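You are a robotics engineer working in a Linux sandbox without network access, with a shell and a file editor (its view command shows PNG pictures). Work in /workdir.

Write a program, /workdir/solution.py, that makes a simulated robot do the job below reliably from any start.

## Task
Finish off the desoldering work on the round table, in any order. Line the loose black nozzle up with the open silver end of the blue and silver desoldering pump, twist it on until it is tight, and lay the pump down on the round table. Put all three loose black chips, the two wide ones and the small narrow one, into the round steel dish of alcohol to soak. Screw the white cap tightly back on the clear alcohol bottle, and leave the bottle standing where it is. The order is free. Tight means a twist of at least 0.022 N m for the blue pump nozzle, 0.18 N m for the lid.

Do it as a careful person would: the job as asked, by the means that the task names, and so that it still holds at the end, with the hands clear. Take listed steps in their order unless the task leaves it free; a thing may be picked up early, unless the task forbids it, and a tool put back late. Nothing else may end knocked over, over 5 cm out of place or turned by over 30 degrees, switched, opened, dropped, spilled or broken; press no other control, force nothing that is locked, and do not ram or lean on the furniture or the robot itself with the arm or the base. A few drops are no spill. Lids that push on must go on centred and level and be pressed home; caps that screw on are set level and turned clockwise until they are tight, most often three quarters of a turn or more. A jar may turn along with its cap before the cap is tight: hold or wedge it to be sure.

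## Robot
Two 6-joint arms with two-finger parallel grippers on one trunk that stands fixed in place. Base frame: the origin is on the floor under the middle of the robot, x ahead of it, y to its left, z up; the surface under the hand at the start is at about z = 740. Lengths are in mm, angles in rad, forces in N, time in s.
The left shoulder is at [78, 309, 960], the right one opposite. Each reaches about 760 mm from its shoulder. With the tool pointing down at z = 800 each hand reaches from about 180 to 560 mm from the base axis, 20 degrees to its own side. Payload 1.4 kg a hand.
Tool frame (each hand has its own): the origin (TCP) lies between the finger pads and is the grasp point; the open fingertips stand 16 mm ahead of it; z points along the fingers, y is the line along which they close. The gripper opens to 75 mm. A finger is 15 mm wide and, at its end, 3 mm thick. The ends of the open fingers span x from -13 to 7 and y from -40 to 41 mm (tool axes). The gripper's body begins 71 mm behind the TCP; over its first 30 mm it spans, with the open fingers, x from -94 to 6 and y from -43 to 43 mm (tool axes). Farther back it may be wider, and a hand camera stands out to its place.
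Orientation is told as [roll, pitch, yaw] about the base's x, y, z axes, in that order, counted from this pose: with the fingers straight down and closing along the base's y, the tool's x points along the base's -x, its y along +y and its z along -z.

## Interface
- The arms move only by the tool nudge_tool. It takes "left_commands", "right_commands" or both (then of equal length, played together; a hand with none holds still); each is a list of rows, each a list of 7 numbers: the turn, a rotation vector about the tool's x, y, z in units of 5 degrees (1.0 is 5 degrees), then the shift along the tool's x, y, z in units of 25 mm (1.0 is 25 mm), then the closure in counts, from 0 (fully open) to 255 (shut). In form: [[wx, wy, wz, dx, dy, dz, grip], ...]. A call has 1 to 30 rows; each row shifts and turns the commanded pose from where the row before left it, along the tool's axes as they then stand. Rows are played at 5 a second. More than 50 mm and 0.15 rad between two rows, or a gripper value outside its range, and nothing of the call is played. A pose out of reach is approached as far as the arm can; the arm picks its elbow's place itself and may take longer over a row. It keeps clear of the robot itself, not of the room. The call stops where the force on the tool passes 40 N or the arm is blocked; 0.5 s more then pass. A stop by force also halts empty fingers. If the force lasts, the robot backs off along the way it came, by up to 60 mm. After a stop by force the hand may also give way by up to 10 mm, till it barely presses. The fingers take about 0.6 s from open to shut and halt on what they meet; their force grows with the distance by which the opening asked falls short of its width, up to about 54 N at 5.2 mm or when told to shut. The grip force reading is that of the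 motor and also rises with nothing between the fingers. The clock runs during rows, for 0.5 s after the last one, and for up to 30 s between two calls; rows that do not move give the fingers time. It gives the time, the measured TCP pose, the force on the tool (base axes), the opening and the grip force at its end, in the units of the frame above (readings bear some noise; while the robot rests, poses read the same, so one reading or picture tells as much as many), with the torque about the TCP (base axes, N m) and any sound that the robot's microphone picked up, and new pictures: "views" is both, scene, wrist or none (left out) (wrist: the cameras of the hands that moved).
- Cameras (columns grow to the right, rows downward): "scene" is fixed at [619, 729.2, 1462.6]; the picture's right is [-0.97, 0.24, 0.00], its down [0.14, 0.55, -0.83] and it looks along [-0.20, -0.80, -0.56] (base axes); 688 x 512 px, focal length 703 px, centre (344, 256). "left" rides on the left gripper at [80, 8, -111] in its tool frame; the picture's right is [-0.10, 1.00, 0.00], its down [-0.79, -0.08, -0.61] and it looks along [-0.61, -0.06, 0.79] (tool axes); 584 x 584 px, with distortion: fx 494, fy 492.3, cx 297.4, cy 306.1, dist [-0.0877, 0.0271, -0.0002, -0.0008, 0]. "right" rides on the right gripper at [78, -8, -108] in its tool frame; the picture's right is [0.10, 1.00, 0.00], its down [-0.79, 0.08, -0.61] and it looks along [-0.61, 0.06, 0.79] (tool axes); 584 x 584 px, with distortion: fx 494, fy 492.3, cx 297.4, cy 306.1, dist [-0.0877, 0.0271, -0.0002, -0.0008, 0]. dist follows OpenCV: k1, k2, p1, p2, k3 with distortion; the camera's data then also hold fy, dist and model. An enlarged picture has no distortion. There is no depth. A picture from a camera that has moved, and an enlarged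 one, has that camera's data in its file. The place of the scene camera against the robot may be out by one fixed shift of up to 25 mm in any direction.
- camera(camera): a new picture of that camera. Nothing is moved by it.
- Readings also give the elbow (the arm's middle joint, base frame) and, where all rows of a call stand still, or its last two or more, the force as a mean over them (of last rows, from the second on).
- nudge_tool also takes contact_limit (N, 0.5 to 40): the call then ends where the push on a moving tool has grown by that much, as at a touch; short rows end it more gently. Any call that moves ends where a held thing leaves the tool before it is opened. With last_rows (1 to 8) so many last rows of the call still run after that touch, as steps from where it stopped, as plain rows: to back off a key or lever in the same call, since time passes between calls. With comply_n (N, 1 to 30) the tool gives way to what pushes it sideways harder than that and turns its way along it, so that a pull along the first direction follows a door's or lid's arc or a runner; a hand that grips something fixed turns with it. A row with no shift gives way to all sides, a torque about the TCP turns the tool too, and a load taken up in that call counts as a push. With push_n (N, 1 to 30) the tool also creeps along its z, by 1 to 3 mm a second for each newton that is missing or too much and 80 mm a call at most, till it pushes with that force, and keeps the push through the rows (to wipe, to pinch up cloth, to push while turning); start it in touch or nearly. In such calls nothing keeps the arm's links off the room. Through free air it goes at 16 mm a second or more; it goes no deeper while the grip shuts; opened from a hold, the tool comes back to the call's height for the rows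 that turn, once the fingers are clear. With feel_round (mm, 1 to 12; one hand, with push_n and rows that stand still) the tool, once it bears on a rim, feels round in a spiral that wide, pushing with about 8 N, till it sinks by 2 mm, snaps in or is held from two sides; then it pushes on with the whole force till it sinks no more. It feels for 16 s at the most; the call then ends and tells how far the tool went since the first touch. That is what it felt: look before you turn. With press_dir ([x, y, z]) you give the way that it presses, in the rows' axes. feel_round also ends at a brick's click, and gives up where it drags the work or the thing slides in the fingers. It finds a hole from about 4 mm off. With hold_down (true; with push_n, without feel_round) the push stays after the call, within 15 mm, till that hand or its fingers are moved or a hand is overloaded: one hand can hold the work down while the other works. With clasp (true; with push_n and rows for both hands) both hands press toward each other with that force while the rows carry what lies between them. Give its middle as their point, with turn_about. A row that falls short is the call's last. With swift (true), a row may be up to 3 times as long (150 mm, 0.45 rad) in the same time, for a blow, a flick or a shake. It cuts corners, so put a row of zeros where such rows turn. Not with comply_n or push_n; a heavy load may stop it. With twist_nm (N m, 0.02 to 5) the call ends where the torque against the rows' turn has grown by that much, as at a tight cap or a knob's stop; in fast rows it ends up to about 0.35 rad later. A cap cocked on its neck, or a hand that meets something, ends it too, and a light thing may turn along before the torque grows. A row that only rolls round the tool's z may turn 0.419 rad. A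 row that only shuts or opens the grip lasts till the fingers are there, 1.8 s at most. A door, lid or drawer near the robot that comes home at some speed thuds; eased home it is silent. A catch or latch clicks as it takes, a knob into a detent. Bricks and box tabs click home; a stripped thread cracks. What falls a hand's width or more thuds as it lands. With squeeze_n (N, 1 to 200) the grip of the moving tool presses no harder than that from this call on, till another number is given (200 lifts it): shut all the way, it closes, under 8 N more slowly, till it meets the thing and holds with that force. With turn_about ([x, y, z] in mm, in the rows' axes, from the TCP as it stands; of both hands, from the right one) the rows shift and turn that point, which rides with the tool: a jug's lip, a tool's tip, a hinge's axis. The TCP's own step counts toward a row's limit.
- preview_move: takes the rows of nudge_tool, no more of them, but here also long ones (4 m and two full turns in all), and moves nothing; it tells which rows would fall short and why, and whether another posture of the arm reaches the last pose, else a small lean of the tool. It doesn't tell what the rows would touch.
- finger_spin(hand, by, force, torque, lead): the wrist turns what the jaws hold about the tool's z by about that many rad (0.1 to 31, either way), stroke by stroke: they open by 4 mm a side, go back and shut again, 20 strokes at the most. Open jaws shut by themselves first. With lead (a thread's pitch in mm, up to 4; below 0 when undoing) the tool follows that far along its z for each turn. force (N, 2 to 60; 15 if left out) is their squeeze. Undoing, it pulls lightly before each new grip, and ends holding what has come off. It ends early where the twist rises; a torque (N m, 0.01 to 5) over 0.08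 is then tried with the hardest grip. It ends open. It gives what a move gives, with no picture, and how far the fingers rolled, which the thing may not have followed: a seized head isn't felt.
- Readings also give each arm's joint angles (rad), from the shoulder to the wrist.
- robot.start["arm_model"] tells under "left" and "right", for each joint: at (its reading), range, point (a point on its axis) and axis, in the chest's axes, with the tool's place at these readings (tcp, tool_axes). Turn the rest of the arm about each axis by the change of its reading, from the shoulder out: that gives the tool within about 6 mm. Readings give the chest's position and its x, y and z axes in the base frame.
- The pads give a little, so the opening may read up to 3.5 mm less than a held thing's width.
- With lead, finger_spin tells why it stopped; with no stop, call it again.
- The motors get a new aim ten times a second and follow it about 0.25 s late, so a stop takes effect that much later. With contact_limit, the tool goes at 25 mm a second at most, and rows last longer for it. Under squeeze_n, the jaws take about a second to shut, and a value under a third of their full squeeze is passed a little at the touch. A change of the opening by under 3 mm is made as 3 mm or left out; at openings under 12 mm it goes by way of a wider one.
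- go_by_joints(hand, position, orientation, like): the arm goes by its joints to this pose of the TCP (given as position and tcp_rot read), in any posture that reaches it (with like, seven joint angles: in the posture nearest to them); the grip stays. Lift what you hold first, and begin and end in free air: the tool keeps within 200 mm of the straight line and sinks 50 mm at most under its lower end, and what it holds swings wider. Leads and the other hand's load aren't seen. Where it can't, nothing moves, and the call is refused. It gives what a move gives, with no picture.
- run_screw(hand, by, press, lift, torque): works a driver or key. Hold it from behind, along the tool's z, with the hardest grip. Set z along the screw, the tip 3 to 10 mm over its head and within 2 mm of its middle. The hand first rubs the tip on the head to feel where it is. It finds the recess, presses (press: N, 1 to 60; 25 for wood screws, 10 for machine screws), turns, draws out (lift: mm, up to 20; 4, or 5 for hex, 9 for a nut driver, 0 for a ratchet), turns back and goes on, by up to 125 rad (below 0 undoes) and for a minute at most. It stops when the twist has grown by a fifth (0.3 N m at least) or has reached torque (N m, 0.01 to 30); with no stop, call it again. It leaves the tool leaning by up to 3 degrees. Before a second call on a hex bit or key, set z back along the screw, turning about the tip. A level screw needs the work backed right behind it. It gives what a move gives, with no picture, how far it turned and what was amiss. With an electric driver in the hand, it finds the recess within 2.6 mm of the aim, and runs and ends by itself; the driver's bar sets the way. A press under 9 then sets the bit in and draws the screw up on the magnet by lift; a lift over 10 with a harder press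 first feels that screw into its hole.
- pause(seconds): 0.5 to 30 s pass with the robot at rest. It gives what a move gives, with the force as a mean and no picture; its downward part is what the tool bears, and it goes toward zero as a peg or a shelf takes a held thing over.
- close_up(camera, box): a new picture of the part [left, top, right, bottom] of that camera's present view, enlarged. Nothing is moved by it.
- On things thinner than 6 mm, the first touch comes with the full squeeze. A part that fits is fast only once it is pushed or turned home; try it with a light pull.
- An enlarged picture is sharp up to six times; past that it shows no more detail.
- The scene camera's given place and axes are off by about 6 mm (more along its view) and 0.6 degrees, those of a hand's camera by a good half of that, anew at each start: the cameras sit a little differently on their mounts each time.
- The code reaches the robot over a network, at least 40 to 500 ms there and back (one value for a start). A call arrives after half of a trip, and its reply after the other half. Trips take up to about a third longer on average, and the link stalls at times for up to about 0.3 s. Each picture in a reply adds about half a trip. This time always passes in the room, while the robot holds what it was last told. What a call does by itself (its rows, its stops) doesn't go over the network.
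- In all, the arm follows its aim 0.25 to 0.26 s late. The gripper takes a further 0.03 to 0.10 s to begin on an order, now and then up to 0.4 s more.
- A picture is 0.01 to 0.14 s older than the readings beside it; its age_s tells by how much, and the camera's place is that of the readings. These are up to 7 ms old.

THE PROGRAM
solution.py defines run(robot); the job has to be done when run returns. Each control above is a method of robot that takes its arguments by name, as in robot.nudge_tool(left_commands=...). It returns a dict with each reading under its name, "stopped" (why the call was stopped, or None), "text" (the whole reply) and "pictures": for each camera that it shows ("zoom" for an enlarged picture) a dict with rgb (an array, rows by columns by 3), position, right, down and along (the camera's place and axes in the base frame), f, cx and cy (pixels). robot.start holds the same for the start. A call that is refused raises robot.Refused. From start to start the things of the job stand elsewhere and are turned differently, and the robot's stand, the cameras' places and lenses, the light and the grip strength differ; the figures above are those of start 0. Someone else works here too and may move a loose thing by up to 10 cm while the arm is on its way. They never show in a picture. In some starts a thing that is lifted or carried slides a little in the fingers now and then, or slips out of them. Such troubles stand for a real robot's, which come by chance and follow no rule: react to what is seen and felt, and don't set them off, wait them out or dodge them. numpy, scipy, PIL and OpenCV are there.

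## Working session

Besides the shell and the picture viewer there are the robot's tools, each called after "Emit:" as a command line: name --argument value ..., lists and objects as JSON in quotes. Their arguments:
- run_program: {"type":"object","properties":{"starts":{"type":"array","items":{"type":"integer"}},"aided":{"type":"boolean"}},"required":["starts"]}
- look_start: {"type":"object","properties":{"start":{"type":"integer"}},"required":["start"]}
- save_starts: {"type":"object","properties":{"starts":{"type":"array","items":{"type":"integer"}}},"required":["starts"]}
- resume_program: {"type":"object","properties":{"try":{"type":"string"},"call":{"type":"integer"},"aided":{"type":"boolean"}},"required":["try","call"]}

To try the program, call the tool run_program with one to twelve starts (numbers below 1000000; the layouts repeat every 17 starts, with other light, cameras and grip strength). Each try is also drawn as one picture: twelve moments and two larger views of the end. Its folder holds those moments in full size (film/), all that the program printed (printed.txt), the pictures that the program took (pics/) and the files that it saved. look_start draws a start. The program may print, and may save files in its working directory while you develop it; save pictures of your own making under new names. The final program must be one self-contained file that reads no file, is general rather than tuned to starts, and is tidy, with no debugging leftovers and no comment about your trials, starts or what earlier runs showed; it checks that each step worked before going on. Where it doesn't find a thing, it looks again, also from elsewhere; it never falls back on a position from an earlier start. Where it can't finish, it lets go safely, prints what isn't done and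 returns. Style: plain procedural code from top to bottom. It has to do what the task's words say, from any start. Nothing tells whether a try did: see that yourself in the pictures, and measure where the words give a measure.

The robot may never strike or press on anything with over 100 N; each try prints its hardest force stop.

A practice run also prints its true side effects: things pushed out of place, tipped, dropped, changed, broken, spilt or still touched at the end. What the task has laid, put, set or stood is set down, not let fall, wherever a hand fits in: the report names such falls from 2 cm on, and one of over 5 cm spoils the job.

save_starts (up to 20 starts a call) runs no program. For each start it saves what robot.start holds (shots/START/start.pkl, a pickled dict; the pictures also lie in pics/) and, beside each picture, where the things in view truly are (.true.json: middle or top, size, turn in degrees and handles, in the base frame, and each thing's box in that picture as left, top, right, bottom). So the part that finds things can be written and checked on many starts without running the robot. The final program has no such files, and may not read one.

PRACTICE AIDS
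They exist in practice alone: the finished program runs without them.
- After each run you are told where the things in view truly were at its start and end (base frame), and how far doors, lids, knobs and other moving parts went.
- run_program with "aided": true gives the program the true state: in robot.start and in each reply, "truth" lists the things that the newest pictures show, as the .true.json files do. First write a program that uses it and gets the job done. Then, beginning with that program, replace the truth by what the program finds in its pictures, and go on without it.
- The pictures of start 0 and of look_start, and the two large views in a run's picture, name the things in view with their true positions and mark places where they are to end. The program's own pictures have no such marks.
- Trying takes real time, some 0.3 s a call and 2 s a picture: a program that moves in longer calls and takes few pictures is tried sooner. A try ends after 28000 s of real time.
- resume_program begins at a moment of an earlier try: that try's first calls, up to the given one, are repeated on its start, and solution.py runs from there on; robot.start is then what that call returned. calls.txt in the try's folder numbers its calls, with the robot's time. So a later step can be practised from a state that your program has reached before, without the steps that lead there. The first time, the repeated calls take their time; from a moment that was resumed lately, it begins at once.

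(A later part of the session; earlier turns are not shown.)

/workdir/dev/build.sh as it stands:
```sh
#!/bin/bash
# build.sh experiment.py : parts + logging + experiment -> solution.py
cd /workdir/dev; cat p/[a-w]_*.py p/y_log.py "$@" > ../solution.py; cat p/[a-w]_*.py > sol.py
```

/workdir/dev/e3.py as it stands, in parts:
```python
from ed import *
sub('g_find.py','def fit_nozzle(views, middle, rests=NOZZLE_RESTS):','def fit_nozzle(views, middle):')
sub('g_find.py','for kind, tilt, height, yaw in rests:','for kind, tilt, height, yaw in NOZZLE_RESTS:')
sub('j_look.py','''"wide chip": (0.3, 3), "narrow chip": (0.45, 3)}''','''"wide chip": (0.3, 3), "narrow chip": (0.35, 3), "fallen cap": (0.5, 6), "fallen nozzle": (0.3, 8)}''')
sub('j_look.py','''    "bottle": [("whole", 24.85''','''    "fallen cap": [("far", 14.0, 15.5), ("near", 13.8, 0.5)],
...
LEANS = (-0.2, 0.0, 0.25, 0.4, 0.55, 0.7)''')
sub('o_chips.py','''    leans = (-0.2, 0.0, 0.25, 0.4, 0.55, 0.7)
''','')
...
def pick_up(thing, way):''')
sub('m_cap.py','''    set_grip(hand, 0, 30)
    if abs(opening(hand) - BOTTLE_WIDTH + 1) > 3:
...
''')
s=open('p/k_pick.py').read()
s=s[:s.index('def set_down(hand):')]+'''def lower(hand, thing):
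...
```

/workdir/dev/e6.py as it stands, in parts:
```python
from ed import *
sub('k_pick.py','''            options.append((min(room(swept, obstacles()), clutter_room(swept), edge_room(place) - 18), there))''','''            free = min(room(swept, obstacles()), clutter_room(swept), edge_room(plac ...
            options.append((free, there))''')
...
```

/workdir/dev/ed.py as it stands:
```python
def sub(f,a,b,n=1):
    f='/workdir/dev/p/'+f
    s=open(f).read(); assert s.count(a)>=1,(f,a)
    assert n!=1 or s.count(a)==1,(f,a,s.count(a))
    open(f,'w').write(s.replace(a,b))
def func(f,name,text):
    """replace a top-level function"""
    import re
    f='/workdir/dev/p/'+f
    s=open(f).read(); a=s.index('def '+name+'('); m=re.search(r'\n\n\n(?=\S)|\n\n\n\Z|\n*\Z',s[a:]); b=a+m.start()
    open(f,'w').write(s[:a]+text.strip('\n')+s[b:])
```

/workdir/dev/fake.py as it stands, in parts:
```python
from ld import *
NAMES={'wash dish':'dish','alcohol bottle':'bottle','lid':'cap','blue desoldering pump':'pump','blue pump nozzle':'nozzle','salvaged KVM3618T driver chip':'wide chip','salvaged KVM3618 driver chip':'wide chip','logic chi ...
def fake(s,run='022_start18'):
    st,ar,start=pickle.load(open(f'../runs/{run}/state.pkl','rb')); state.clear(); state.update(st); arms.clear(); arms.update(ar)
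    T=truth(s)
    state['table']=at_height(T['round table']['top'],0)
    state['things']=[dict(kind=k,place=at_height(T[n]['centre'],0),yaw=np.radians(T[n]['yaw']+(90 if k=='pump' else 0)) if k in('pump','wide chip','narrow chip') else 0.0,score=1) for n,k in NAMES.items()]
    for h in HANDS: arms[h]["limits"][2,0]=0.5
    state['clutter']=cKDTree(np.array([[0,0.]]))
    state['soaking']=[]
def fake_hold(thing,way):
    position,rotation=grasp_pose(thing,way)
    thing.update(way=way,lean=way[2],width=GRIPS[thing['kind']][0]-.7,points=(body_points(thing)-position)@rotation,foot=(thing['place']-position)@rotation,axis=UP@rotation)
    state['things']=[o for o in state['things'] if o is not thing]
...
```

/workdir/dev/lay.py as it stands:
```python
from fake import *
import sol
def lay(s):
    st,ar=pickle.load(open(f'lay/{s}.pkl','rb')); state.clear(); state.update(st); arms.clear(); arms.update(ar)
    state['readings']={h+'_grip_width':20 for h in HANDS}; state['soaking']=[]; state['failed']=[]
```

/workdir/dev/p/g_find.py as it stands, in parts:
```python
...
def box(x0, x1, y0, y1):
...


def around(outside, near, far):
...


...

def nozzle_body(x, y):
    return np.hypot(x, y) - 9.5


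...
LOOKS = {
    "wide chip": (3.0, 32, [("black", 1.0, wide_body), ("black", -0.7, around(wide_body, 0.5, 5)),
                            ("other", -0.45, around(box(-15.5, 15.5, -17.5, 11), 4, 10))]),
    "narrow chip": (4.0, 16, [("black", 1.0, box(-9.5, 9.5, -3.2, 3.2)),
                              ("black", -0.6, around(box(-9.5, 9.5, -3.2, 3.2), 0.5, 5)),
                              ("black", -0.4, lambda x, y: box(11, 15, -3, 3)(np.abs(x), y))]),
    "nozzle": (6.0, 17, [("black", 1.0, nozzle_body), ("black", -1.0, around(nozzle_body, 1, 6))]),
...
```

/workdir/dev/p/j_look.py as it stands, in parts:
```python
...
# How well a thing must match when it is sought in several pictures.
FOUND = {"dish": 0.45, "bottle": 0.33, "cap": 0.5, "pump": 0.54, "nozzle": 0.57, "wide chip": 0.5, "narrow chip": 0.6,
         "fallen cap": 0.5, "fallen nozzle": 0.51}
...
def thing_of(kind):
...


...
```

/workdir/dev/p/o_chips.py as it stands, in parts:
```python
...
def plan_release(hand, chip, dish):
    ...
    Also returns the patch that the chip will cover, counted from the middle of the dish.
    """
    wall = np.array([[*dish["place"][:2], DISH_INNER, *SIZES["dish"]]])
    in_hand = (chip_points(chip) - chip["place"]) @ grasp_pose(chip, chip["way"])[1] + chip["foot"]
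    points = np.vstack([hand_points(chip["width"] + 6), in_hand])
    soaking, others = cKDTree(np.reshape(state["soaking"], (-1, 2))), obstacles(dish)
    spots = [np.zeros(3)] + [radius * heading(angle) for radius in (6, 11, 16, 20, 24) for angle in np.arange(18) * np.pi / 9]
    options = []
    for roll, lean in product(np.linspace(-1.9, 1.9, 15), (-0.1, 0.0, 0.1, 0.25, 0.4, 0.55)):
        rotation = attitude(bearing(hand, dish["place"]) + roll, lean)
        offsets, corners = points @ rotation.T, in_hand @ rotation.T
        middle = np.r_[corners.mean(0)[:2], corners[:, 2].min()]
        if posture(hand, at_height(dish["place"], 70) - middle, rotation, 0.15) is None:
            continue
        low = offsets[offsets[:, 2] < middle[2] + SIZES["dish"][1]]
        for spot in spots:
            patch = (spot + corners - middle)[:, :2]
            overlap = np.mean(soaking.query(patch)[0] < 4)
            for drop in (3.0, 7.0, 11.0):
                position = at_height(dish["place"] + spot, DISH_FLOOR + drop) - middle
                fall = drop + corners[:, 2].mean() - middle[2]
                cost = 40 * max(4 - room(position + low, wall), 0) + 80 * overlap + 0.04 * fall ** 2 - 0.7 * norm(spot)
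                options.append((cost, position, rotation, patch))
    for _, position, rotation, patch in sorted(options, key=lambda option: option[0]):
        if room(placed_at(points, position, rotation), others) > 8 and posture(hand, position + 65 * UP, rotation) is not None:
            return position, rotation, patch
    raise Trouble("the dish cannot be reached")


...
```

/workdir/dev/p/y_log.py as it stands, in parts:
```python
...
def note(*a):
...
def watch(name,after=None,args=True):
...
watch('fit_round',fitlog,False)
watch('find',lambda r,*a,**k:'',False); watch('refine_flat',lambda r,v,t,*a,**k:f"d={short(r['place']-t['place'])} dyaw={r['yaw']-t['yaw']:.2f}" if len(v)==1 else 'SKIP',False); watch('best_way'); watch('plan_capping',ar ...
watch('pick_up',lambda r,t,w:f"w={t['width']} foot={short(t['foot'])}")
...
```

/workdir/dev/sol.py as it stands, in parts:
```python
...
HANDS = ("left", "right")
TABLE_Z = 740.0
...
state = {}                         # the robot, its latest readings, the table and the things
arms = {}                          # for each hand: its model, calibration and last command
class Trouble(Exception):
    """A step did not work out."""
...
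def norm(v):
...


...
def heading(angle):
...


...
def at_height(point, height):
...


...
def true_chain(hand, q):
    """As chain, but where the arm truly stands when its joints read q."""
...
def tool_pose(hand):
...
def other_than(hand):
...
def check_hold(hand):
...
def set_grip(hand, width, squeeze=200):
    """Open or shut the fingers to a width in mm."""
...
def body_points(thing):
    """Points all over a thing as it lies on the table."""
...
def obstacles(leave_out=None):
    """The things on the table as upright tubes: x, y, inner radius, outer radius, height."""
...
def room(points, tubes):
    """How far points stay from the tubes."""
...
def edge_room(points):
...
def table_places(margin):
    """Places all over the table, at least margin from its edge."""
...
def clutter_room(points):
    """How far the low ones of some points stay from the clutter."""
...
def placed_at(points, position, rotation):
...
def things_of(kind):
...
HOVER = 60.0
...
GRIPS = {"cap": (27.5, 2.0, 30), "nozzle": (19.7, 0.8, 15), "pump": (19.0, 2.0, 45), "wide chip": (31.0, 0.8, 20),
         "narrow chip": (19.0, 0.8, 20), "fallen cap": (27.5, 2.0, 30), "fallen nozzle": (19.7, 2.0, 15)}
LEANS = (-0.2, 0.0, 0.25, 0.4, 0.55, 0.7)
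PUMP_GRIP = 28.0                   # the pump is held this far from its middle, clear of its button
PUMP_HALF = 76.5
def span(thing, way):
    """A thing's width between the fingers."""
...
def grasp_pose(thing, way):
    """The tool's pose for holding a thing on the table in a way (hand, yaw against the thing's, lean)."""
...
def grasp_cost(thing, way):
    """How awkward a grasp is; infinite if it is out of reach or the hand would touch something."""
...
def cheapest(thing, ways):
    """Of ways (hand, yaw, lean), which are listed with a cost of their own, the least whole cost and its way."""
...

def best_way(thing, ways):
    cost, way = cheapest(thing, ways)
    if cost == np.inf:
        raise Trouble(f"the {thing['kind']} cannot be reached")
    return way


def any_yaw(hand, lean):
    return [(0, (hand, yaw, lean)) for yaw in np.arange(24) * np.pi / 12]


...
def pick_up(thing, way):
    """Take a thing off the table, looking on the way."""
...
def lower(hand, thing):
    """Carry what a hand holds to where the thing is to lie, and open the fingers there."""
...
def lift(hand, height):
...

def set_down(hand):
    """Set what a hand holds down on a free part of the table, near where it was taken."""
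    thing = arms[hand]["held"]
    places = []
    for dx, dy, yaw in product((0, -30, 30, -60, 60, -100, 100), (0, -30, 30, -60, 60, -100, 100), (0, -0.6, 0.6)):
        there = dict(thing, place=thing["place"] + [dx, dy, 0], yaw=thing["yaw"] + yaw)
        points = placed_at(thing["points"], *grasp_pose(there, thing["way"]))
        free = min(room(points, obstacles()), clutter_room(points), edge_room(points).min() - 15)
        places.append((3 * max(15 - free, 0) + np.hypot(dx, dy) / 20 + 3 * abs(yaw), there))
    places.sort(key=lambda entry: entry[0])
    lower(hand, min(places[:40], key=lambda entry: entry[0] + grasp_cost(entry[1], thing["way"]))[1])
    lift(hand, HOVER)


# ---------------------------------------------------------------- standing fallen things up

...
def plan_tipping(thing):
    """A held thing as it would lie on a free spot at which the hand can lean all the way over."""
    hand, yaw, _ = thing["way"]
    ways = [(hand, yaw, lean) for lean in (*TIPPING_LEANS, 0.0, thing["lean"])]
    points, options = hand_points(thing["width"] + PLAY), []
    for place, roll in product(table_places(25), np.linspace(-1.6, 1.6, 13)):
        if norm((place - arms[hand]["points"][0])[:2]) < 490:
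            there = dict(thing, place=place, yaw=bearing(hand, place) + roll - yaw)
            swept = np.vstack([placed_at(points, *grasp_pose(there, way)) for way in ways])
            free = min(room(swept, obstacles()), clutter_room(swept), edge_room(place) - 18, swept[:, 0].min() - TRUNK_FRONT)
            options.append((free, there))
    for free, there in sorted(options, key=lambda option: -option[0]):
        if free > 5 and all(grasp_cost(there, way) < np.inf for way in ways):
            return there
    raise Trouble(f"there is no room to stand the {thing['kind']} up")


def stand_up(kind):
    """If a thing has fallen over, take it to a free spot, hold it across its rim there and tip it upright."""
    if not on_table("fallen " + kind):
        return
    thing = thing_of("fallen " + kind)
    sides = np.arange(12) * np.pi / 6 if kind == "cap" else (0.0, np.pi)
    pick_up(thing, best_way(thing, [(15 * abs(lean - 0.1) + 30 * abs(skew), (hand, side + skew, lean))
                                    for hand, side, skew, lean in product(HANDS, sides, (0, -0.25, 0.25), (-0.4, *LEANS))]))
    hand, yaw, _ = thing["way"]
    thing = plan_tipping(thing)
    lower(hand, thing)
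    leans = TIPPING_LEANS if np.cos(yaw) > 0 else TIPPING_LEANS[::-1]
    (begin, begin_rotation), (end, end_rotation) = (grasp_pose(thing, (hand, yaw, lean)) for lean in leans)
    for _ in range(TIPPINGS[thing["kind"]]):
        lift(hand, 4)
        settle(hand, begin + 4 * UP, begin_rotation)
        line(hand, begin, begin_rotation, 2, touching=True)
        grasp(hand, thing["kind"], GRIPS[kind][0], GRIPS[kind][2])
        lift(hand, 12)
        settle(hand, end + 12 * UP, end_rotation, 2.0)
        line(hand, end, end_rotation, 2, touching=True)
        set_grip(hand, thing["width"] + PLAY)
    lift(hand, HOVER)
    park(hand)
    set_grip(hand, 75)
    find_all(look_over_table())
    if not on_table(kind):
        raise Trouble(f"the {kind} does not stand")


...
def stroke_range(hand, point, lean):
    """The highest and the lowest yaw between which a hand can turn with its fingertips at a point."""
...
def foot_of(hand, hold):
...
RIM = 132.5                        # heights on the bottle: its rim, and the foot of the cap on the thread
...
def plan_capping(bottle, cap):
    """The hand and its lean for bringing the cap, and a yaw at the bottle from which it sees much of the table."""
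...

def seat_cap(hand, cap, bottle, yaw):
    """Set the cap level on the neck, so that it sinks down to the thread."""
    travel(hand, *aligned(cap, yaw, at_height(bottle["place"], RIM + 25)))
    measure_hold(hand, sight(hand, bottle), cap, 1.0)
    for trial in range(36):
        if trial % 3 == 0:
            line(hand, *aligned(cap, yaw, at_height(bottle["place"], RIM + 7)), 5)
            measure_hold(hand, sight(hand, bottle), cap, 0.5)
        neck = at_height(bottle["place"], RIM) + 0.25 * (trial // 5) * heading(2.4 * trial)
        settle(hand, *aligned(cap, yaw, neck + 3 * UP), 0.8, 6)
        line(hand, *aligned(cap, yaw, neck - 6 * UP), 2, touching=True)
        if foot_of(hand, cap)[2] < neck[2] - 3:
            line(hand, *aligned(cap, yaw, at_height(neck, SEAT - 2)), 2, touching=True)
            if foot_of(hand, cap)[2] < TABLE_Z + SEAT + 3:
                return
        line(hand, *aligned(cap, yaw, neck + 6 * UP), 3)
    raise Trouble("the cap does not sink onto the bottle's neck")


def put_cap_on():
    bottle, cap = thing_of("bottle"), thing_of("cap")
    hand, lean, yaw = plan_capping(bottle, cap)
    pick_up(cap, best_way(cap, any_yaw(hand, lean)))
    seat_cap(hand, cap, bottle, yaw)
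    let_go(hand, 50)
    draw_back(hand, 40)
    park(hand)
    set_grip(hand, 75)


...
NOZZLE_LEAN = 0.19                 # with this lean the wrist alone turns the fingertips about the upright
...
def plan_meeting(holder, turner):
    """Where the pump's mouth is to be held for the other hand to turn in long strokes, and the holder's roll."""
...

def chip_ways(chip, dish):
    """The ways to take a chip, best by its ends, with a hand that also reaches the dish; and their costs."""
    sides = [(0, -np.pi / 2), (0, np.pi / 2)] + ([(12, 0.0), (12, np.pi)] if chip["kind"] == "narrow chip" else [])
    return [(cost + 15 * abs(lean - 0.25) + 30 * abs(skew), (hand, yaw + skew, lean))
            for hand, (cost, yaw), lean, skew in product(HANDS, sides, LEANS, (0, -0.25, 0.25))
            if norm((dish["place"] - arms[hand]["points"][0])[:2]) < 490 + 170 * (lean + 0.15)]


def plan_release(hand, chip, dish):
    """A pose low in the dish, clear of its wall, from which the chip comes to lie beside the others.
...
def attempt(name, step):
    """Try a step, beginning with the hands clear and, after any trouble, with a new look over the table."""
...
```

```bash
cd /workdir/dev && cat > e7.py <<'EOF'
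from ed import *
sub('g_find.py','''    "narrow chip": (4.0, 16, [("black", 1.0, box(-9.5, 9.5, -3.2, 3.2)),
                              ("black", -0.6, around(box(-9.5, 9.5, -3.2, 3.2), 0.5, 5)),
                              ("black", -0.4, lambda x, y: box(11, 15, -3, 3)(np.abs(x), y))]),''','''    "narrow chip": (4.0, 20, [("black", 1.0, narrow_body), ("black", -0.6, around(narrow_body, 0.5, 5)),
                              ("black", -1.0, around(narrow_body, 5, 10)),
                              ("black", -0.4, lambda x, y: box(11, 15, -3, 3)(np.abs(x), y))]),''')
sub('g_find.py','''def nozzle_body(x, y):''','''def narrow_body(x, y):
    return box(-9.5, 9.5, -3.2, 3.2)(x, y)


def nozzle_body(x, y):''')
sub('j_look.py','"narrow chip": 0.6,','"narrow chip": 0.62,')
EOF
python3 e7.py; ./build.sh; cat > t79.py <<'EOF'
from lay import *
import collections
rng=np.random.default_rng(int(sys.argv[1])); c=collections.Counter()
def move(t,dyaw,rmax):
    p0=t['place'].copy(); y0=t['yaw']
    for _ in range(200):
        t['place']=p0+rng.uniform(35,rmax)*heading(rng.uniform(0,6.3)); t['yaw']=y0+(rng.uniform(-dyaw,dyaw) if t['kind'] in('pump','wide chip','narrow chip') else 0)
        P=body_points(t)
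        if t['kind']=='pump': P=P[32:]
        if room(P,obstacles(t))>6 and clutter_room(P)>6 and edge_room(P).min()>5: return True
    t['place'],t['yaw']=p0,y0
def plan(kind):
    if kind=='cap':
        hand,lean,yaw=plan_capping(thing_of('bottle'),thing_of('cap')); return
    if 'chip' in kind:
        dish=thing_of('dish'); chip=thing_of(kind); way=best_way(chip,chip_ways(chip,dish)); fake_hold(chip,way); plan_release(way[0],chip,dish); return
    pump=thing_of('pump')
    way = best_way(pump, [(20 * abs(skew), (hand, np.pi + skew, 0.0)) for hand in HANDS for skew in (0, -0.12, 0.12, -0.24, 0.24)])
    holder, turner = way[0], other_than(way[0])
    best_way(thing_of('nozzle'),any_yaw(turner,NOZZLE_LEAN))
for rep in range(3):
  for s in range(17):
    for kind in ('cap','pump','nozzle','wide chip','narrow chip'):
        lay(s)
        if not move(thing_of(kind),0.6,100): continue
        p=thing_of(kind)['place'].round()
        try: plan(kind); c[kind,'ok']+=1
        except Trouble as e: c[kind,str(e)]+=1; print(s,kind,p[:2],e,flush=True)
print(sorted(c.items()))
EOF
(timeout 560 python3 t79.py 0 > o0.txt 2>&1 & timeout 560 python3 t79.py 1 > o1.txt 2>&1; wait; cat o0.txt o1.txt)
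```

```text
0 nozzle [ 429. -126.] the nozzle cannot be reached
4 pump [ 375. -110.] the pump cannot be reached
10 cap [394. 200.] no hand reaches both the cap and the bottle
11 cap [352. 147.] no hand reaches both the cap and the bottle
14 cap [292. 151.] no hand reaches both the cap and the bottle
16 wide chip [ 636. -175.] the wide chip cannot be reached
1 wide chip [505.  -8.] the dish cannot be reached
4 wide chip [ 508. -194.] the wide chip cannot be reached
11 cap [366.  65.] no hand reaches both the cap and the bottle
12 pump [394.  75.] the pump cannot be reached
12 nozzle [383. -59.] the pump cannot be reached
13 narrow chip [599. -67.] the narrow chip cannot be reached
15 cap [441.  37.] no hand reaches both the cap and the bottle
11 cap [377.  50.] no hand reaches both the cap and the bottle
13 pump [436. 186.] the pump cannot be reached
16 pump [401.  31.] the pump cannot be reached
[(('cap', 'no hand reaches both the cap and the bottle'), 6), (('cap', 'ok'), 45), (('narrow chip', 'ok'), 50), (('narrow chip', 'the narrow chip cannot be reached'), 1), (('nozzle', 'ok'), 49), (('nozzle', 'the nozzle cannot be reached'), 1), (('nozzle', 'the pump cannot be reached'), 1), (('pump', 'ok'), 47), (('pump', 'the pump cannot be reached'), 4), (('wide chip', 'ok'), 48), (('wide chip', 'the dish cannot be reached'), 1), (('wide chip', 'the wide chip cannot be reached'), 2)]
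1 cap [424.  96.] no hand reaches both the cap and the bottle
1 narrow chip [ 582. -132.] the narrow chip cannot be reached
3 pump [392. 120.] the pump cannot be reached
10 wide chip [395. -70.] the wide chip cannot be reached
14 cap [304. 130.] no hand reaches both the cap and the bottle
0 pump [354.  28.] the pump cannot be reached
1 pump [411.  82.] the pump cannot be reached
14 cap [319. 100.] no hand reaches both the cap and the bottle
15 pump [472.  56.] the pump cannot be reached
16 pump [478.  26.] the pump cannot be reached
16 wide chip [597. -75.] the wide chip cannot be reached
3 nozzle [362.   7.] the pump cannot be reached
11 pump [461.  92.] the pump cannot be reached
15 cap [391.  39.] no hand reaches both the cap and the bottle
16 wide chip [ 603. -164.] the wide chip cannot be reached
[(('cap', 'no hand reaches both the cap and the bottle'), 4), (('cap', 'ok'), 47), (('narrow chip', 'ok'), 50), (('narrow chip', 'the narrow chip cannot be reached'), 1), (('nozzle', 'ok'), 50), (('nozzle', 'the pump cannot be reached'), 1), (('pump', 'ok'), 45), (('pump', 'the pump cannot be reached'), 6), (('wide chip', 'ok'), 48), (('wide chip', 'the wide chip cannot be reached'), 3)]
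```

```bash
cd /workdir/dev && cat > e8.py <<'EOF'
from ed import *
sub('k_pick.py','''LEANS = (-0.2, 0.0, 0.25, 0.4, 0.55, 0.7)
''','''# The yaws, against a thing's own, at which the fingers can close on it, unless it is round.
SIDES = {"pump": (0.0, np.pi), "fallen nozzle": (0.0, np.pi), "wide chip": (-np.pi / 2, np.pi / 2),
         "narrow chip": (-np.pi / 2, np.pi / 2, 0.0, np.pi)}
''')
s=open('p/k_pick.py').read()
a=s.index('def best_way('); b=s.index('def any_yaw(')
s=s[:a]+'''def every_way(thing):
    sides = SIDES.get(thing["kind"], np.arange(8) * np.pi / 4)
    return [(15 * abs(lean - 0.25) + 30 * abs(skew), (hand, side + skew, lean))
            for hand, side, skew, lean in product(HANDS, sides, (0, -0.25, 0.25), (-0.2, 0.0, 0.25, 0.4, 0.55, 0.7))]


'''+s[b:]
a=s.index('def set_down('); b=s.index('# ---------------------------------------------------------------- standing')
s=s[:a]+'''def free_spots(thing):
    """A held thing as it could be set down, with a cost for each place: the free and near ones come first."""
    options = []
    for place, yaw in product([thing["place"], *table_places(20)], (0, -0.6, 0.6, -1.2, 1.2)):
        there = dict(thing, place=place, yaw=thing["yaw"] + yaw)
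        points = placed_at(thing["points"], *grasp_pose(there, thing["way"]))
        free = min(room(points, obstacles()), clutter_room(points), edge_room(points).min() - 15)
        options.append((3 * max(15 - free, 0) + norm(place - thing["place"]) / 20 + 3 * abs(yaw), there))
    return sorted(options, key=lambda option: option[0])


def set_down(hand):
    """Set what a hand holds down on a free part of the table, near where it was taken."""
    thing = arms[hand]["held"]
    lower(hand, min(free_spots(thing)[:150], key=lambda option: option[0] + grasp_cost(option[1], thing["way"]))[1])
    lift(hand, HOVER)


def pick_up_anyhow(thing):
    cost, way = cheapest(thing, every_way(thing))
    if cost == np.inf:
        raise Trouble(f"the {thing['kind']} cannot be reached")
    pick_up(thing, way)
    return way[0]


def best_way(thing, ways):
    """The best of some ways to take a thing.  If none will do where it lies, it is shifted for the next attempt."""
    cost, way = cheapest(thing, ways)
    if cost < np.inf:
        return way
    hand = pick_up_anyhow(thing)
    for limit, (cost, there) in product((15, 40), free_spots(thing)):
        if cost < 25 and grasp_cost(there, thing["way"]) < limit and any(grasp_cost(there, way) < limit for _, way in ways):
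            lower(hand, there)
            lift(hand, HOVER)
            break
    raise Trouble(f"the {thing['kind']} lay where it could not be taken in the right way")


'''+s[b:]
a=s.index('    sides = np.arange(12) * np.pi / 6 if kind'); b=s.index('    hand, yaw, _ = thing["way"]\n    thing = plan_tipping')
s=s[:a]+'    pick_up_anyhow(thing)\n'+s[b:]
open('p/k_pick.py','w').write(s)
func('o_chips.py','chip_ways','''
def chip_ways(chip, dish):
    """The ways to take a chip, best by its ends, with a hand that also reaches the dish; and their costs."""
    return [(cost + 12 * (span(chip, way) < 10), way) for cost, way in every_way(chip)
            if norm((dish["place"] - arms[way[0]]["points"][0])[:2]) < 515 + 170 * way[2]]
''')
func('m_cap.py','plan_capping','''
def cap_ways(bottle):
    """The ways to take the cap in which a hand can also bring it to the bottle, best the nearer hand with little lean."""
    neck = at_height(bottle["place"], RIM)
    hands = sorted(HANDS, key=lambda hand: norm(neck - arms[hand]["points"][0]))
    return [(20 * rank, way) for rank, (lean, hand) in enumerate(product((0.19, 0.3, 0.4, 0.5), hands))
            if np.subtract(*stroke_range(hand, neck, lean)) >= 0.8 for _, way in any_yaw(hand, lean)]
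''')
sub('m_cap.py','''def seat_cap(hand, cap, bottle, yaw):
    """Set the cap level on the neck, so that it sinks down to the thread."""
''','''def seat_cap(hand, cap, bottle):
    """Set the cap level on the neck, so that it sinks down to the thread.  The hand faces the table, to see much of it."""
    first, last = stroke_range(hand, at_height(bottle["place"], RIM), cap["lean"])
    yaw = max(np.linspace(first - 0.4, last + 0.4, 20), key=lambda yaw: heading(yaw) @ (state["table"] - bottle["place"]))
''')
sub('m_cap.py','''    hand, lean, yaw = plan_capping(bottle, cap)
    pick_up(cap, best_way(cap, any_yaw(hand, lean)))
    seat_cap(hand, cap, bottle, yaw)
''','''    way = best_way(cap, cap_ways(bottle))
    hand = way[0]
    pick_up(cap, way)
    seat_cap(hand, cap, bottle)
''')
sub('y_log.py',"watch('plan_capping',args=False); ","watch('plan_tipping',args=False); watch('stand_up'); watch('fit_nozzle',args=False); ")
EOF
python3 e8.py; ./build.sh; python3 undefined.py sol.py; cat > t80.py <<'EOF'
from lay import *
for s in range(17):
    lay(s); print(s,[round(norm((thing_of('dish')['place']-arms[h]['points'][0])[:2])) for h in HANDS],end='; ')
print()
for d in (540,560,570,580,590,600,610):
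  o=[]
  for lean in (0.25,0.4,0.55,0.7):
    lay(1); dish=thing_of('dish'); dish['place']=at_height(arms['right']['points'][0]+d*heading(0.3),0); state['things']=[dish,thing_of('wide chip')]
    chip=thing_of('wide chip'); fake_hold(chip,('right',np.pi/2,lean))
    try: p,R,_=plan_release('right',chip,dish); o.append('%.2f'%np.arccos(-R[2,2]))
    except Trouble: o.append('-')
  print(d,o,flush=True)
EOF
python3 t80.py
```

```text
undefined set()
unused set()
0 [602, 470]; 1 [612, 517]; 2 [567, 464]; 3 [497, 501]; 4 [595, 419]; 5 [494, 466]; 6 [515, 500]; 7 [612, 504]; 8 [683, 561]; 9 [581, 505]; 10 [585, 553]; 11 [580, 499]; 12 [590, 480]; 13 [586, 554]; 14 [575, 461]; 15 [643, 543]; 16 [584, 505]; 
540 ['0.55', '0.55', '0.55', '0.55']
560 ['0.55', '0.55', '0.55', '0.55']
570 ['0.55', '0.55', '0.55', '0.55']
580 ['0.55', '0.55', '0.55', '0.55']
590 ['0.55', '0.55', '0.55', '0.55']
600 ['0.55', '0.55', '0.55', '0.55']
610 ['-', '-', '-', '-']
```

```bash
cd /workdir/dev && cat > e9.py <<'EOF'
from ed import *
sub('o_chips.py','(-0.1, 0.0, 0.1, 0.25, 0.4, 0.55)):','(-0.1, 0.0, 0.1, 0.25, 0.4, 0.55, 0.7)):')
sub('o_chips.py','''                options.append((cost, position, rotation, patch))''','''                options.append((cost + 20 * (lean > 0.6), position, rotation, patch))''')
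EOF
python3 e9.py; ./build.sh; cat > t79.py <<'EOF'
from lay import *
import collections
rng=np.random.default_rng(int(sys.argv[1])); c=collections.Counter()
def move(t,dyaw,rmax):
    p0=t['place'].copy(); y0=t['yaw']
    for _ in range(200):
        t['place']=p0+rng.uniform(35,rmax)*heading(rng.uniform(0,6.3)); t['yaw']=y0+(rng.uniform(-dyaw,dyaw) if t['kind'] in('pump','wide chip','narrow chip') else 0)
        P=body_points(t)
        if t['kind']=='pump': P=P[32:]
        if room(P,obstacles(t))>GAP and clutter_room(P)>GAP and edge_room(P).min()>5: return True
    t['place'],t['yaw']=p0,y0
SH=[]
def flower(hand,t): arms[hand]['held']=None; state['things'].append(t); SH.append((t['way'][0],round(t['way'][2],2),t['place'][:2].round().tolist()))
sol.pick_up=fake_hold; sol.lower=flower; sol.lift=lambda *a:None
def plan(kind):
    if kind=='cap':
        best_way(thing_of('cap'),cap_ways(thing_of('bottle'))); return
    if 'chip' in kind:
        dish=thing_of('dish'); chip=[t for t in things_of(kind) if t.get('m')][0]; way=best_way(chip,chip_ways(chip,dish)); fake_hold(chip,way); plan_release(way[0],chip,dish); return
    pump=thing_of('pump')
    way = best_way(pump, [(20 * abs(skew), (hand, np.pi + skew, 0.0)) for hand in HANDS for skew in (0, -0.12, 0.12, -0.24, 0.24)])
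    holder, turner = way[0], other_than(way[0])
    if holder=='right': c['right holds']+=1; plan_meeting(holder,turner)
    best_way(thing_of('nozzle'),any_yaw(turner,NOZZLE_LEAN))
GAP=float(sys.argv[2]); DY=float(sys.argv[3])
for rep in range(2):
  for s in range(17):
    for kind in ('cap','pump','nozzle','wide chip','narrow chip'):
        lay(s); thing_of(kind)['m']=1
        if not move(thing_of(kind),DY,100): continue
        p=thing_of(kind)['place'].round(); SH.clear(); t0=time.time()
        for k in range(3):
            try: plan(kind); c[kind,'ok',k]+=1; err=None; break
            except Trouble as e:
                err=e
                if any(arms[h]['held'] for h in HANDS) or 'right way' not in str(e): break
        if err or SH: print(s,kind,p[:2],SH,err,'%.0fs'%(time.time()-t0),flush=True)
        if err: c[kind,'fail']+=1
print(sorted(c.items(),key=str))
EOF
(timeout 570 python3 t79.py 0 6 0.6 > o0.txt 2>&1 & timeout 570 python3 t79.py 1 0 3.1 > o1.txt 2>&1; wait; cat o0.txt o1.txt)
```

```text
0 nozzle [ 429. -126.] [('right', 0.7, [414.0, -97.0])] None 2s
4 pump [ 375. -110.] [('right', 0.25, [393.0, -13.0])] None 1s
10 cap [394. 200.] [('left', 0.7, [396.0, 132.0])] None 5s
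11 cap [352. 147.] [('left', 0.0, [464.0, 153.0])] None 5s
14 cap [292. 151.] [('left', 0.7, [286.0, 76.0])] None 5s
16 wide chip [ 636. -175.] [] the wide chip cannot be reached 1s
4 wide chip [ 508. -194.] [] the wide chip cannot be reached 0s
11 cap [366.  65.] [('left', 0.0, [464.0, 128.0])] None 5s
12 pump [394.  75.] [('right', 0.25, [383.0, 42.0])] None 1s
12 nozzle [383. -59.] [('right', -0.2, [391.0, -12.0])] None 1s
13 narrow chip [599. -67.] [] the narrow chip cannot be reached 1s
15 cap [441.  37.] [] the cap cannot be reached 2s
[(('cap', 'fail'), 1), (('cap', 'ok', 0), 29), (('cap', 'ok', 1), 4), (('narrow chip', 'fail'), 1), (('narrow chip', 'ok', 0), 33), (('nozzle', 'ok', 0), 32), (('nozzle', 'ok', 1), 2), (('pump', 'ok', 0), 32), (('pump', 'ok', 1), 2), (('wide chip', 'fail'), 2), (('wide chip', 'ok', 0), 32)]
0 narrow chip [354. -81.] [] the narrow chip cannot be reached 1s
1 nozzle [469. -57.] [('right', 0.55, [472.0, -20.0])] None 2s
6 pump [453.  65.] [('right', 0.7, [406.0, 109.0])] None 1s
7 pump [466.  77.] [('left', -0.2, [415.0, 57.0])] None 3s
8 pump [434.  24.] [('right', 0.55, [404.0, -4.0]), ('right', 0.25, [379.0, -104.0])] None 12s
9 wide chip [350.  -9.] [] the wide chip cannot be reached 0s
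10 cap [397. 188.] [('left', -0.2, [371.0, 132.0])] None 5s
10 nozzle [476. -57.] [('right', 0.7, [446.0, -43.0])] None 2s
11 cap [383.  53.] [('left', 0.0, [464.0, 128.0])] None 4s
11 pump [428.  62.] [] the pump cannot be reached 0s
12 nozzle [363. -69.] [('right', 0.0, [383.0, 17.0])] None 1s
13 pump [412. 167.] [('left', 0.55, [388.0, 168.0])] None 1s
14 pump [307.  71.] [('left', 0.0, [311.0, 26.0])] None 2s
16 wide chip [575. -72.] [] the wide chip cannot be reached 1s
5 nozzle [373. -11.] [('right', 0.7, [351.0, -70.0])] None 2s
6 wide chip [445. -73.] [] the wide chip cannot be reached 0s
7 nozzle [ 467. -105.] [('right', 0.7, [440.0, -143.0])] None 2s
8 pump [458. -64.] [('left', 0.25, [454.0, -29.0])] None 1s
8 wide chip [ 580. -205.] [] the wide chip cannot be reached 0s
8 narrow chip [417. -95.] [] the narrow chip cannot be reached 1s
11 cap [370.  65.] [('left', 0.0, [489.0, 128.0])] None 5s
12 pump [463.  18.] [('left', 0.25, [408.0, 42.0])] None 1s
15 cap [393.  30.] [('left', -0.2, [364.0, 16.0])] None 4s
15 pump [490. -11.] [('left', 0.55, [464.0, -9.0])] None 1s
16 pump [457.  32.] [('left', 0.55, [421.0, 1.0])] None 1s
16 nozzle [442. -69.] [('right', 0.4, [421.0, -99.0])] None 2s
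16 wide chip [ 654. -135.] [] the wide chip cannot be reached 1s
[('right holds', 9), (('cap', 'ok', 0), 30), (('cap', 'ok', 1), 4), (('narrow chip', 'fail'), 2), (('narrow chip', 'ok', 0), 32), (('nozzle', 'ok', 0), 28), (('nozzle', 'ok', 1), 6), (('pump', 'fail'), 1), (('pump', 'ok', 0), 24), (('pump', 'ok', 1), 8), (('pump', 'ok', 2), 1), (('wide chip', 'fail'), 5), (('wide chip', 'ok', 0), 29)]
```

```bash
cd /workdir/dev && cat > x22.py <<'EOF'


# stress test: let held things fall at random moments
PLAN={}
_play2=play
def play(hand,path,touching=False,**o):
    h=arms[hand]['held']
    if h and h['kind'] in PLAN and not touching and not o:
        PLAN[h['kind']]-=1
        if PLAN[h['kind']]<0 and tool_pose(hand)[0][2]>TABLE_Z+45 and edge_room(foot_of(hand,h))>30:
            del PLAN[h['kind']]
            k=int(RNG.integers(len(path)))
            if k>0 and edge_room(true_chain(hand,path[k])[0])>40: _play2(hand,path[:k+1])
            note('DROP',h['kind'],foot_of(hand,h)); print('DROP',h['kind'],foot_of(hand,h).round())
            set_grip(hand,h['width']+8); set_grip(hand,0,GRIPS[h['kind']][2])
            check_hold(hand)
    return _play2(hand,path,touching,**o)
_run0=_run
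def _run(robot):
    global RNG
    RNG=np.random.default_rng(int(abs(robot.start['left_position'][0]*robot.start['right_position'][1])))
    PLAN.update({'cap':int(RNG.integers(2,7)),str(RNG.choice(['nozzle','pump'])):int(RNG.integers(2,9)),str(RNG.choice(['wide chip','narrow chip'])):int(RNG.integers(1,4))})
    _run0(robot)
EOF
./build.sh x22.py
```

```text
(no output)
```

Emit:
run_program --starts '[57,58,59,60,61,62]' --aided true

```text
start 57: the program ran to its end; ended at 1239 s after 592 calls; force stops 0; side effects: none; picture: runs/032_start57/film.png
truly, at the start (base frame, mm): alcohol bottle middle [415.0, 195.0, 806.0], turned 32.0 degrees; salvaged KVM3618T driver chip middle [455.0, -132.0, 742.0], turned -43.0 degrees; wash dish middle [467.0, -13.0, 763.0], turned 3.0 degrees; salvaged KVM3618 driver chip middle [489.0, -215.0, 742.0], turned -8.0 degrees; logic chip middle [374.0, -97.0, 743.0], turned -66.0 degrees; blue desoldering pump middle [384.0, 56.0, 750.0], turned -52.0 degrees; round table top [530.0, 36.0, 740.0], turned -45.0 degrees; blue pump nozzle middle [332.0, -49.0, 753.0], turned -45.0 degrees; blue pump release button middle [395.0, 65.0, 761.0], slid to -0.0 (shut 0.0, open 2.0); lid middle [290.0, 106.0, 748.0], turned -45.0 degrees; blue pump plunger middle [434.0, 95.0, 753.0], slid to -0.0 (shut 0.0, open 26.0); blue soldering iron middle [624.0, -161.0, 755.0], turned -97.0 degrees; white pocket screwdriver middle [650.0, -39.0, 746.0], turned 174.0 degrees
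truly, at the end (base frame, mm): alcohol bottle middle [415.0, 194.0, 806.0], turned 31.0 degrees; wash dish middle [466.0, -13.0, 763.0], turned 4.0 degrees; salvaged KVM3618 driver chip middle [473.0, -23.0, 749.0], turned 54.0 degrees; blue desoldering pump middle [387.0, 54.0, 750.0], turned -52.0 degrees; round table top [530.0, 36.0, 740.0], turned -45.0 degrees; lid middle [362.0, 210.0, 754.0], turned -113.0 degrees
truly, parts that move: blue pump release button slides from 0 (shut) to 2 (open) mm: -0 at the start, -0 to -0 on the way, -0 at the end; blue pump plunger slides from 0 (shut) to 26 (open) mm: -0 at the start, -0 to -0 on the way, -0 at the end; green pump plunger slides from 0 (shut) to 26 (open) mm: -0 at the start, -0 to -0 on the way, -0 at the end
DROP cap [417. 194. 880.]
Could not screw the cap on the bottle: the cap slipped out of the left hand.
DROP nozzle [ 556. -188.  803.]
Could not screw the nozzle on the pump: the nozzle slipped out of the right hand.
DROP narrow chip [406. -62. 817.]
Could not put the narrow chip into the dish: the narrow chip slipped out of the right hand.
Could not screw the cap on the bottle: the cap was not seen on the bottle.
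Could not screw the cap on the bottle: the cap was not seen on the bottle.
Could not screw the cap on the bottle: the cap was not seen on the bottle.
Could not screw the cap on the bottle: the fingers missed the cap on the bottle.
Could not screw the cap on the bottle: the cap was not seen on the bottle.
Not done: screw the cap on the bottle.

start 58: the program ran to its end; ended at 1025 s after 522 calls; force stops 0; side effects: none; picture: runs/032_start58/film.png
truly, at the start (base frame, mm): alcohol bottle middle [490.0, 129.0, 806.0], turned 3.0 degrees; salvaged KVM3618T driver chip middle [451.0, -67.0, 742.0], turned 90.0 degrees; wash dish middle [520.0, -107.0, 763.0], turned -140.0 degrees; salvaged KVM3618 driver chip middle [507.0, -225.0, 742.0], turned -158.0 degrees; logic chip middle [413.0, -110.0, 743.0], turned 36.0 degrees; blue desoldering pump middle [419.0, 21.0, 750.0], turned -52.0 degrees; round table top [566.0, 0.0, 740.0], turned -45.0 degrees; blue pump nozzle middle [368.0, -85.0, 753.0], turned -45.0 degrees; blue pump release button middle [430.0, 30.0, 761.0], slid to -0.0 (shut 0.0, open 2.0); lid middle [325.0, 71.0, 748.0], turned -45.0 degrees; blue pump plunger middle [469.0, 60.0, 753.0], slid to -0.0 (shut 0.0, open 26.0); blue soldering iron middle [659.0, -197.0, 755.0], turned -97.0 degrees; white pocket screwdriver middle [686.0, -75.0, 746.0], turned 174.0 degrees
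truly, at the end (base frame, mm): alcohol bottle middle [489.0, 131.0, 806.0], turned 1.0 degrees; wash dish middle [520.0, -107.0, 763.0], turned -140.0 degrees; blue desoldering pump middle [425.0, 19.0, 750.0], turned -53.0 degrees; round table top [566.0, 0.0, 740.0], turned -45.0 degrees
truly, parts that move: blue pump release button slides from 0 (shut) to 2 (open) mm: -0 at the start, -0 to -0 on the way, -0 at the end; blue pump plunger slides from 0 (shut) to 26 (open) mm: -0 at the start, -0 to -0 on the way, -0 at the end; green pump plunger slides from 0 (shut) to 26 (open) mm: -0 at the start, -0 to -0 on the way, -0 at the end
DROP cap [489. 136. 881.]
Could not screw the cap on the bottle: the cap slipped out of the left hand.
DROP nozzle [ 419. -101.  978.]
Could not screw the nozzle on the pump: the nozzle slipped out of the right hand.
DROP narrow chip [545. -91. 825.]
Could not put the narrow chip into the dish: the narrow chip slipped out of the right hand.
Could not put the narrow chip into the dish: the narrow chip was not found.
Could not put the narrow chip into the dish: the narrow chip was not found.
Could not put the narrow chip into the dish: the narrow chip was not found.
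Could not put the narrow chip into the dish: the narrow chip was not found.
Could not put the narrow chip into the dish: the narrow chip was not found.
Not done: put the narrow chip into the dish.

start 59: the program ran to its end; ended at 1213 s after 644 calls; force stops 0; side effects: none; picture: runs/032_start59/film.png
truly, at the start (base frame, mm): alcohol bottle middle [512.0, 117.0, 806.0], turned 123.0 degrees; salvaged KVM3618T driver chip middle [529.0, -233.0, 742.0], turned -76.0 degrees; wash dish middle [587.0, -134.0, 763.0], turned -45.0 degrees; salvaged KVM3618 driver chip middle [582.0, -293.0, 742.0], turned 19.0 degrees; logic chip middle [499.0, -122.0, 743.0], turned -137.0 degrees; blue desoldering pump middle [454.0, -14.0, 750.0], turned -52.0 degrees; round table top [601.0, -35.0, 740.0], turned -45.0 degrees; blue pump nozzle middle [403.0, -120.0, 753.0], turned -45.0 degrees; blue pump release button middle [466.0, -6.0, 761.0], slid to -0.0 (shut 0.0, open 2.0); lid middle [361.0, 35.0, 748.0], turned -45.0 degrees; blue pump plunger middle [505.0, 24.0, 753.0], slid to -0.0 (shut 0.0, open 26.0); blue soldering iron middle [694.0, -232.0, 755.0], turned -97.0 degrees
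truly, at the end (base frame, mm): alcohol bottle middle [512.0, 114.0, 806.0], turned 119.0 degrees; wash dish middle [587.0, -134.0, 763.0], turned -45.0 degrees; salvaged KVM3618 driver chip middle [589.0, -116.0, 750.0], turned 156.0 degrees; blue desoldering pump middle [456.0, -17.0, 750.0], turned -51.0 degrees; round table top [601.0, -35.0, 740.0], turned -45.0 degrees
truly, parts that move: blue pump release button slides from 0 (shut) to 2 (open) mm: -0 at the start, -0 to -0 on the way, -0 at the end; blue pump plunger slides from 0 (shut) to 26 (open) mm: -0 at the start, -0 to -0 on the way, -0 at the end
DROP cap [516. 125. 877.]
Could not screw the cap on the bottle: the cap sits askew in the left hand.
Could not screw the nozzle on the pump: the left hand did not get where it was sent.
DROP narrow chip [ 512. -115.  822.]
Could not put the narrow chip into the dish: the narrow chip slipped out of the right hand.
DROP nozzle [ 458. -160.  979.]
Could not screw the nozzle on the pump: the nozzle slipped out of the right hand.

start 60: the program ran to its end; ended at 1775 s after 826 calls; force stops 0; side effects: pump was dropped, not set down; blue desoldering pump was let fall 11 cm into its place; picture: runs/032_start60/film.png
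truly, at the start (base frame, mm): alcohol bottle middle [422.0, 192.0, 806.0], turned -84.0 degrees; salvaged KVM3618T driver chip middle [390.0, -36.0, 742.0], turned 1.0 degrees; wash dish middle [516.0, -63.0, 763.0], turned -45.0 degrees; salvaged KVM3618 driver chip middle [375.0, -106.0, 742.0], turned -79.0 degrees; logic chip middle [448.0, -23.0, 743.0], turned 6.0 degrees; blue desoldering pump middle [384.0, 56.0, 750.0], turned -52.0 degrees; round table top [530.0, 36.0, 740.0], turned -45.0 degrees; lid middle [290.0, 106.0, 748.0], turned -45.0 degrees; blue pump nozzle middle [332.0, -49.0, 753.0], turned -45.0 degrees; blue pump release button middle [395.0, 65.0, 761.0], slid to -0.0 (shut 0.0, open 2.0); blue pump plunger middle [434.0, 95.0, 753.0], slid to -0.0 (shut 0.0, open 26.0); newspaper middle [621.0, 136.0, 744.0], its own corners [[462.0, 112.0, 740.0], [489.0, 82.0, 740.0], [687.0, 262.0, 740.0], [661.0, 291.0, 740.0]], 57% lying open; blue soldering iron middle [624.0, -161.0, 755.0], turned -97.0 degrees; white pocket screwdriver middle [650.0, -39.0, 746.0], turned 174.0 degrees
truly, at the end (base frame, mm): alcohol bottle middle [425.0, 194.0, 806.0], turned -83.0 degrees; salvaged KVM3618T driver chip middle [517.0, -54.0, 749.0], turned -164.0 degrees; wash dish middle [516.0, -64.0, 763.0], turned -45.0 degrees; logic chip middle [418.0, -14.0, 743.0], turned 17.0 degrees; blue desoldering pump middle [427.0, -58.0, 750.0], turned -11.0 degrees; round table top [530.0, 36.0, 740.0], turned -45.0 degrees; lid middle [425.0, 194.0, 868.0], turned 30.0 degrees
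truly, parts that move: blue pump release button slides from 0 (shut) to 2 (open) mm: -0 at the start, -0 to -0 on the way, -0 at the end; blue pump plunger slides from 0 (shut) to 26 (open) mm: -0 at the start, -0 to -0 on the way, -0 at the end
DROP cap [369. 147. 904.]
Could not screw the cap on the bottle: the cap slipped out of the left hand.
DROP pump [436. -61. 861.]
Could not screw the nozzle on the pump: the pump slipped out of the left hand.
Could not put a wide chip into the dish: the wide chip is not where it was.
Could not put the narrow chip into the dish: the narrow chip cannot be reached.
Could not screw the cap on the bottle: the cap lay where it could not be taken in the right way.
Could not screw the nozzle on the pump: the pump is not where it was.
Could not put the narrow chip into the dish: the narrow chip cannot be reached.
Could not screw the cap on the bottle: the fingers missed the cap on the bottle.
Could not screw the nozzle on the pump: the pump is not where it was.
Could not put the narrow chip into the dish: the narrow chip cannot be reached.
Could not screw the nozzle on the pump: the pump is not where it was.
Could not put the narrow chip into the dish: the narrow chip cannot be reached.
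Could not screw the nozzle on the pump: the pump is not where it was.
Could not put the narrow chip into the dish: the narrow chip cannot be reached.
Could not screw the nozzle on the pump: the pump is not where it was.
Could not put the narrow chip into the dish: the narrow chip cannot be reached.
Not done: screw the nozzle on the pump.
Not done: put the narrow chip into the dish.

start 61: the program ran to its end; ended at 1365 s after 666 calls; force stops 0; side effects: pump was dropped, not set down; blue desoldering pump was let fall 10 cm into its place; picture: runs/032_start61/film.png
truly, at the start (base frame, mm): alcohol bottle middle [464.0, 187.0, 806.0], turned 113.0 degrees; salvaged KVM3618T driver chip middle [459.0, -117.0, 742.0], turned 94.0 degrees; wash dish middle [542.0, -50.0, 763.0], turned 130.0 degrees; salvaged KVM3618 driver chip middle [511.0, -172.0, 742.0], turned 9.0 degrees; logic chip middle [476.0, -22.0, 743.0], turned 21.0 degrees; blue desoldering pump middle [454.0, 56.0, 750.0], turned -52.0 degrees; round table top [601.0, 35.0, 740.0], turned -45.0 degrees; blue pump nozzle middle [403.0, -49.0, 753.0], turned -45.0 degrees; lid middle [361.0, 106.0, 748.0], turned -45.0 degrees; blue pump plunger middle [505.0, 95.0, 753.0], slid to -0.0 (shut 0.0, open 26.0)
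truly, at the end (base frame, mm): alcohol bottle middle [465.0, 186.0, 806.0], turned 112.0 degrees; salvaged KVM3618T driver chip middle [556.0, -59.0, 752.0], turned -127.0 degrees; wash dish middle [542.0, -50.0, 763.0], turned 130.0 degrees; blue desoldering pump middle [516.0, 141.0, 750.0], turned -25.0 degrees; round table top [601.0, 35.0, 740.0], turned -45.0 degrees; lid middle [465.0, 186.0, 868.0], turned 149.0 degrees
truly, parts that move: blue pump plunger slides from 0 (shut) to 26 (open) mm: -0 at the start, -0 to -0 on the way, -0 at the end; blue pump release button slides from 0 (shut) to 2 (open) mm: -0 at the start, -0 to -0 on the way, -0 at the end
DROP cap [456. 197. 902.]
Could not screw the cap on the bottle: the cap slipped out of the left hand.
DROP pump [528. 181. 862.]
Could not screw the nozzle on the pump: the pump slipped out of the left hand.
Could not put a wide chip into the dish: the left hand did not get where it was sent.
DROP wide chip [516. -66. 812.]
Could not put a wide chip into the dish: the wide chip slipped out of the right hand.
Could not put the narrow chip into the dish: the dish is not where it was.
Could not screw the nozzle on the pump: the pump lay where it could not be taken in the right way.
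Could not put a wide chip into the dish: the wide chip lay where it could not be taken in the right way.

start 62: the program ran to its end; ended at 1389 s after 630 calls; force stops 0; side effects: none; picture: runs/032_start62/film.png
truly, at the start (base frame, mm): alcohol bottle middle [385.0, 107.0, 806.0], turned -52.0 degrees; salvaged KVM3618T driver chip middle [419.0, -53.0, 742.0], turned 50.0 degrees; wash dish middle [504.0, -75.0, 763.0], turned -157.0 degrees; salvaged KVM3618 driver chip middle [401.0, -125.0, 742.0], turned -158.0 degrees; logic chip middle [334.0, -51.0, 743.0], turned -13.0 degrees; blue desoldering pump middle [419.0, 21.0, 750.0], turned -52.0 degrees; round table top [566.0, 0.0, 740.0], turned -45.0 degrees; lid middle [325.0, 71.0, 748.0], turned -45.0 degrees; blue pump nozzle middle [368.0, -85.0, 753.0], turned -45.0 degrees; blue pump release button middle [430.0, 30.0, 761.0], slid to -0.0 (shut 0.0, open 2.0); blue pump plunger middle [469.0, 60.0, 753.0], slid to -0.0 (shut 0.0, open 26.0); newspaper middle [657.0, 100.0, 744.0], its own corners [[498.0, 76.0, 740.0], [524.0, 46.0, 740.0], [722.0, 227.0, 740.0], [697.0, 256.0, 740.0]], 57% lying open; blue soldering iron middle [659.0, -197.0, 755.0], turned -97.0 degrees
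truly, at the end (base frame, mm): alcohol bottle middle [385.0, 107.0, 806.0], turned -52.0 degrees; wash dish middle [504.0, -75.0, 763.0], turned -157.0 degrees; blue desoldering pump middle [467.0, 101.0, 750.0], turned 15.0 degrees; round table top [566.0, 0.0, 740.0], turned -45.0 degrees
truly, parts that move: blue pump release button slides from 0 (shut) to 2 (open) mm: -0 at the start, -0 to -0 on the way, -0 at the end; blue pump plunger slides from 0 (shut) to 26 (open) mm: -0 at the start, -0 to -0 on the way, -0 at the end
DROP cap [334.  92. 902.]
Could not screw the cap on the bottle: the cap slipped out of the left hand.
DROP nozzle [ 420. -120.  979.]
Could not screw the nozzle on the pump: the nozzle slipped out of the right hand.
Could not put the narrow chip into the dish: the narrow chip is not where it was.
Could not screw the cap on the bottle: the cap is not where it was.
DROP narrow chip [489. -65. 812.]
Could not put the narrow chip into the dish: the narrow chip slipped out of the right hand.
Could not screw the cap on the bottle: the cap is not where it was.
Could not put the narrow chip into the dish: the narrow chip was not found.
Could not screw the cap on the bottle: the cap is not where it was.
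Could not put the narrow chip into the dish: the narrow chip was not found.
Could not screw the cap on the bottle: the cap is not where it was.
Could not put the narrow chip into the dish: the narrow chip was not found.
Could not screw the cap on the bottle: the cap is not where it was.
Could not put the narrow chip into the dish: the narrow chip was not found.
Not done: screw the cap on the bottle.
Not done: put the narrow chip into the dish.
```

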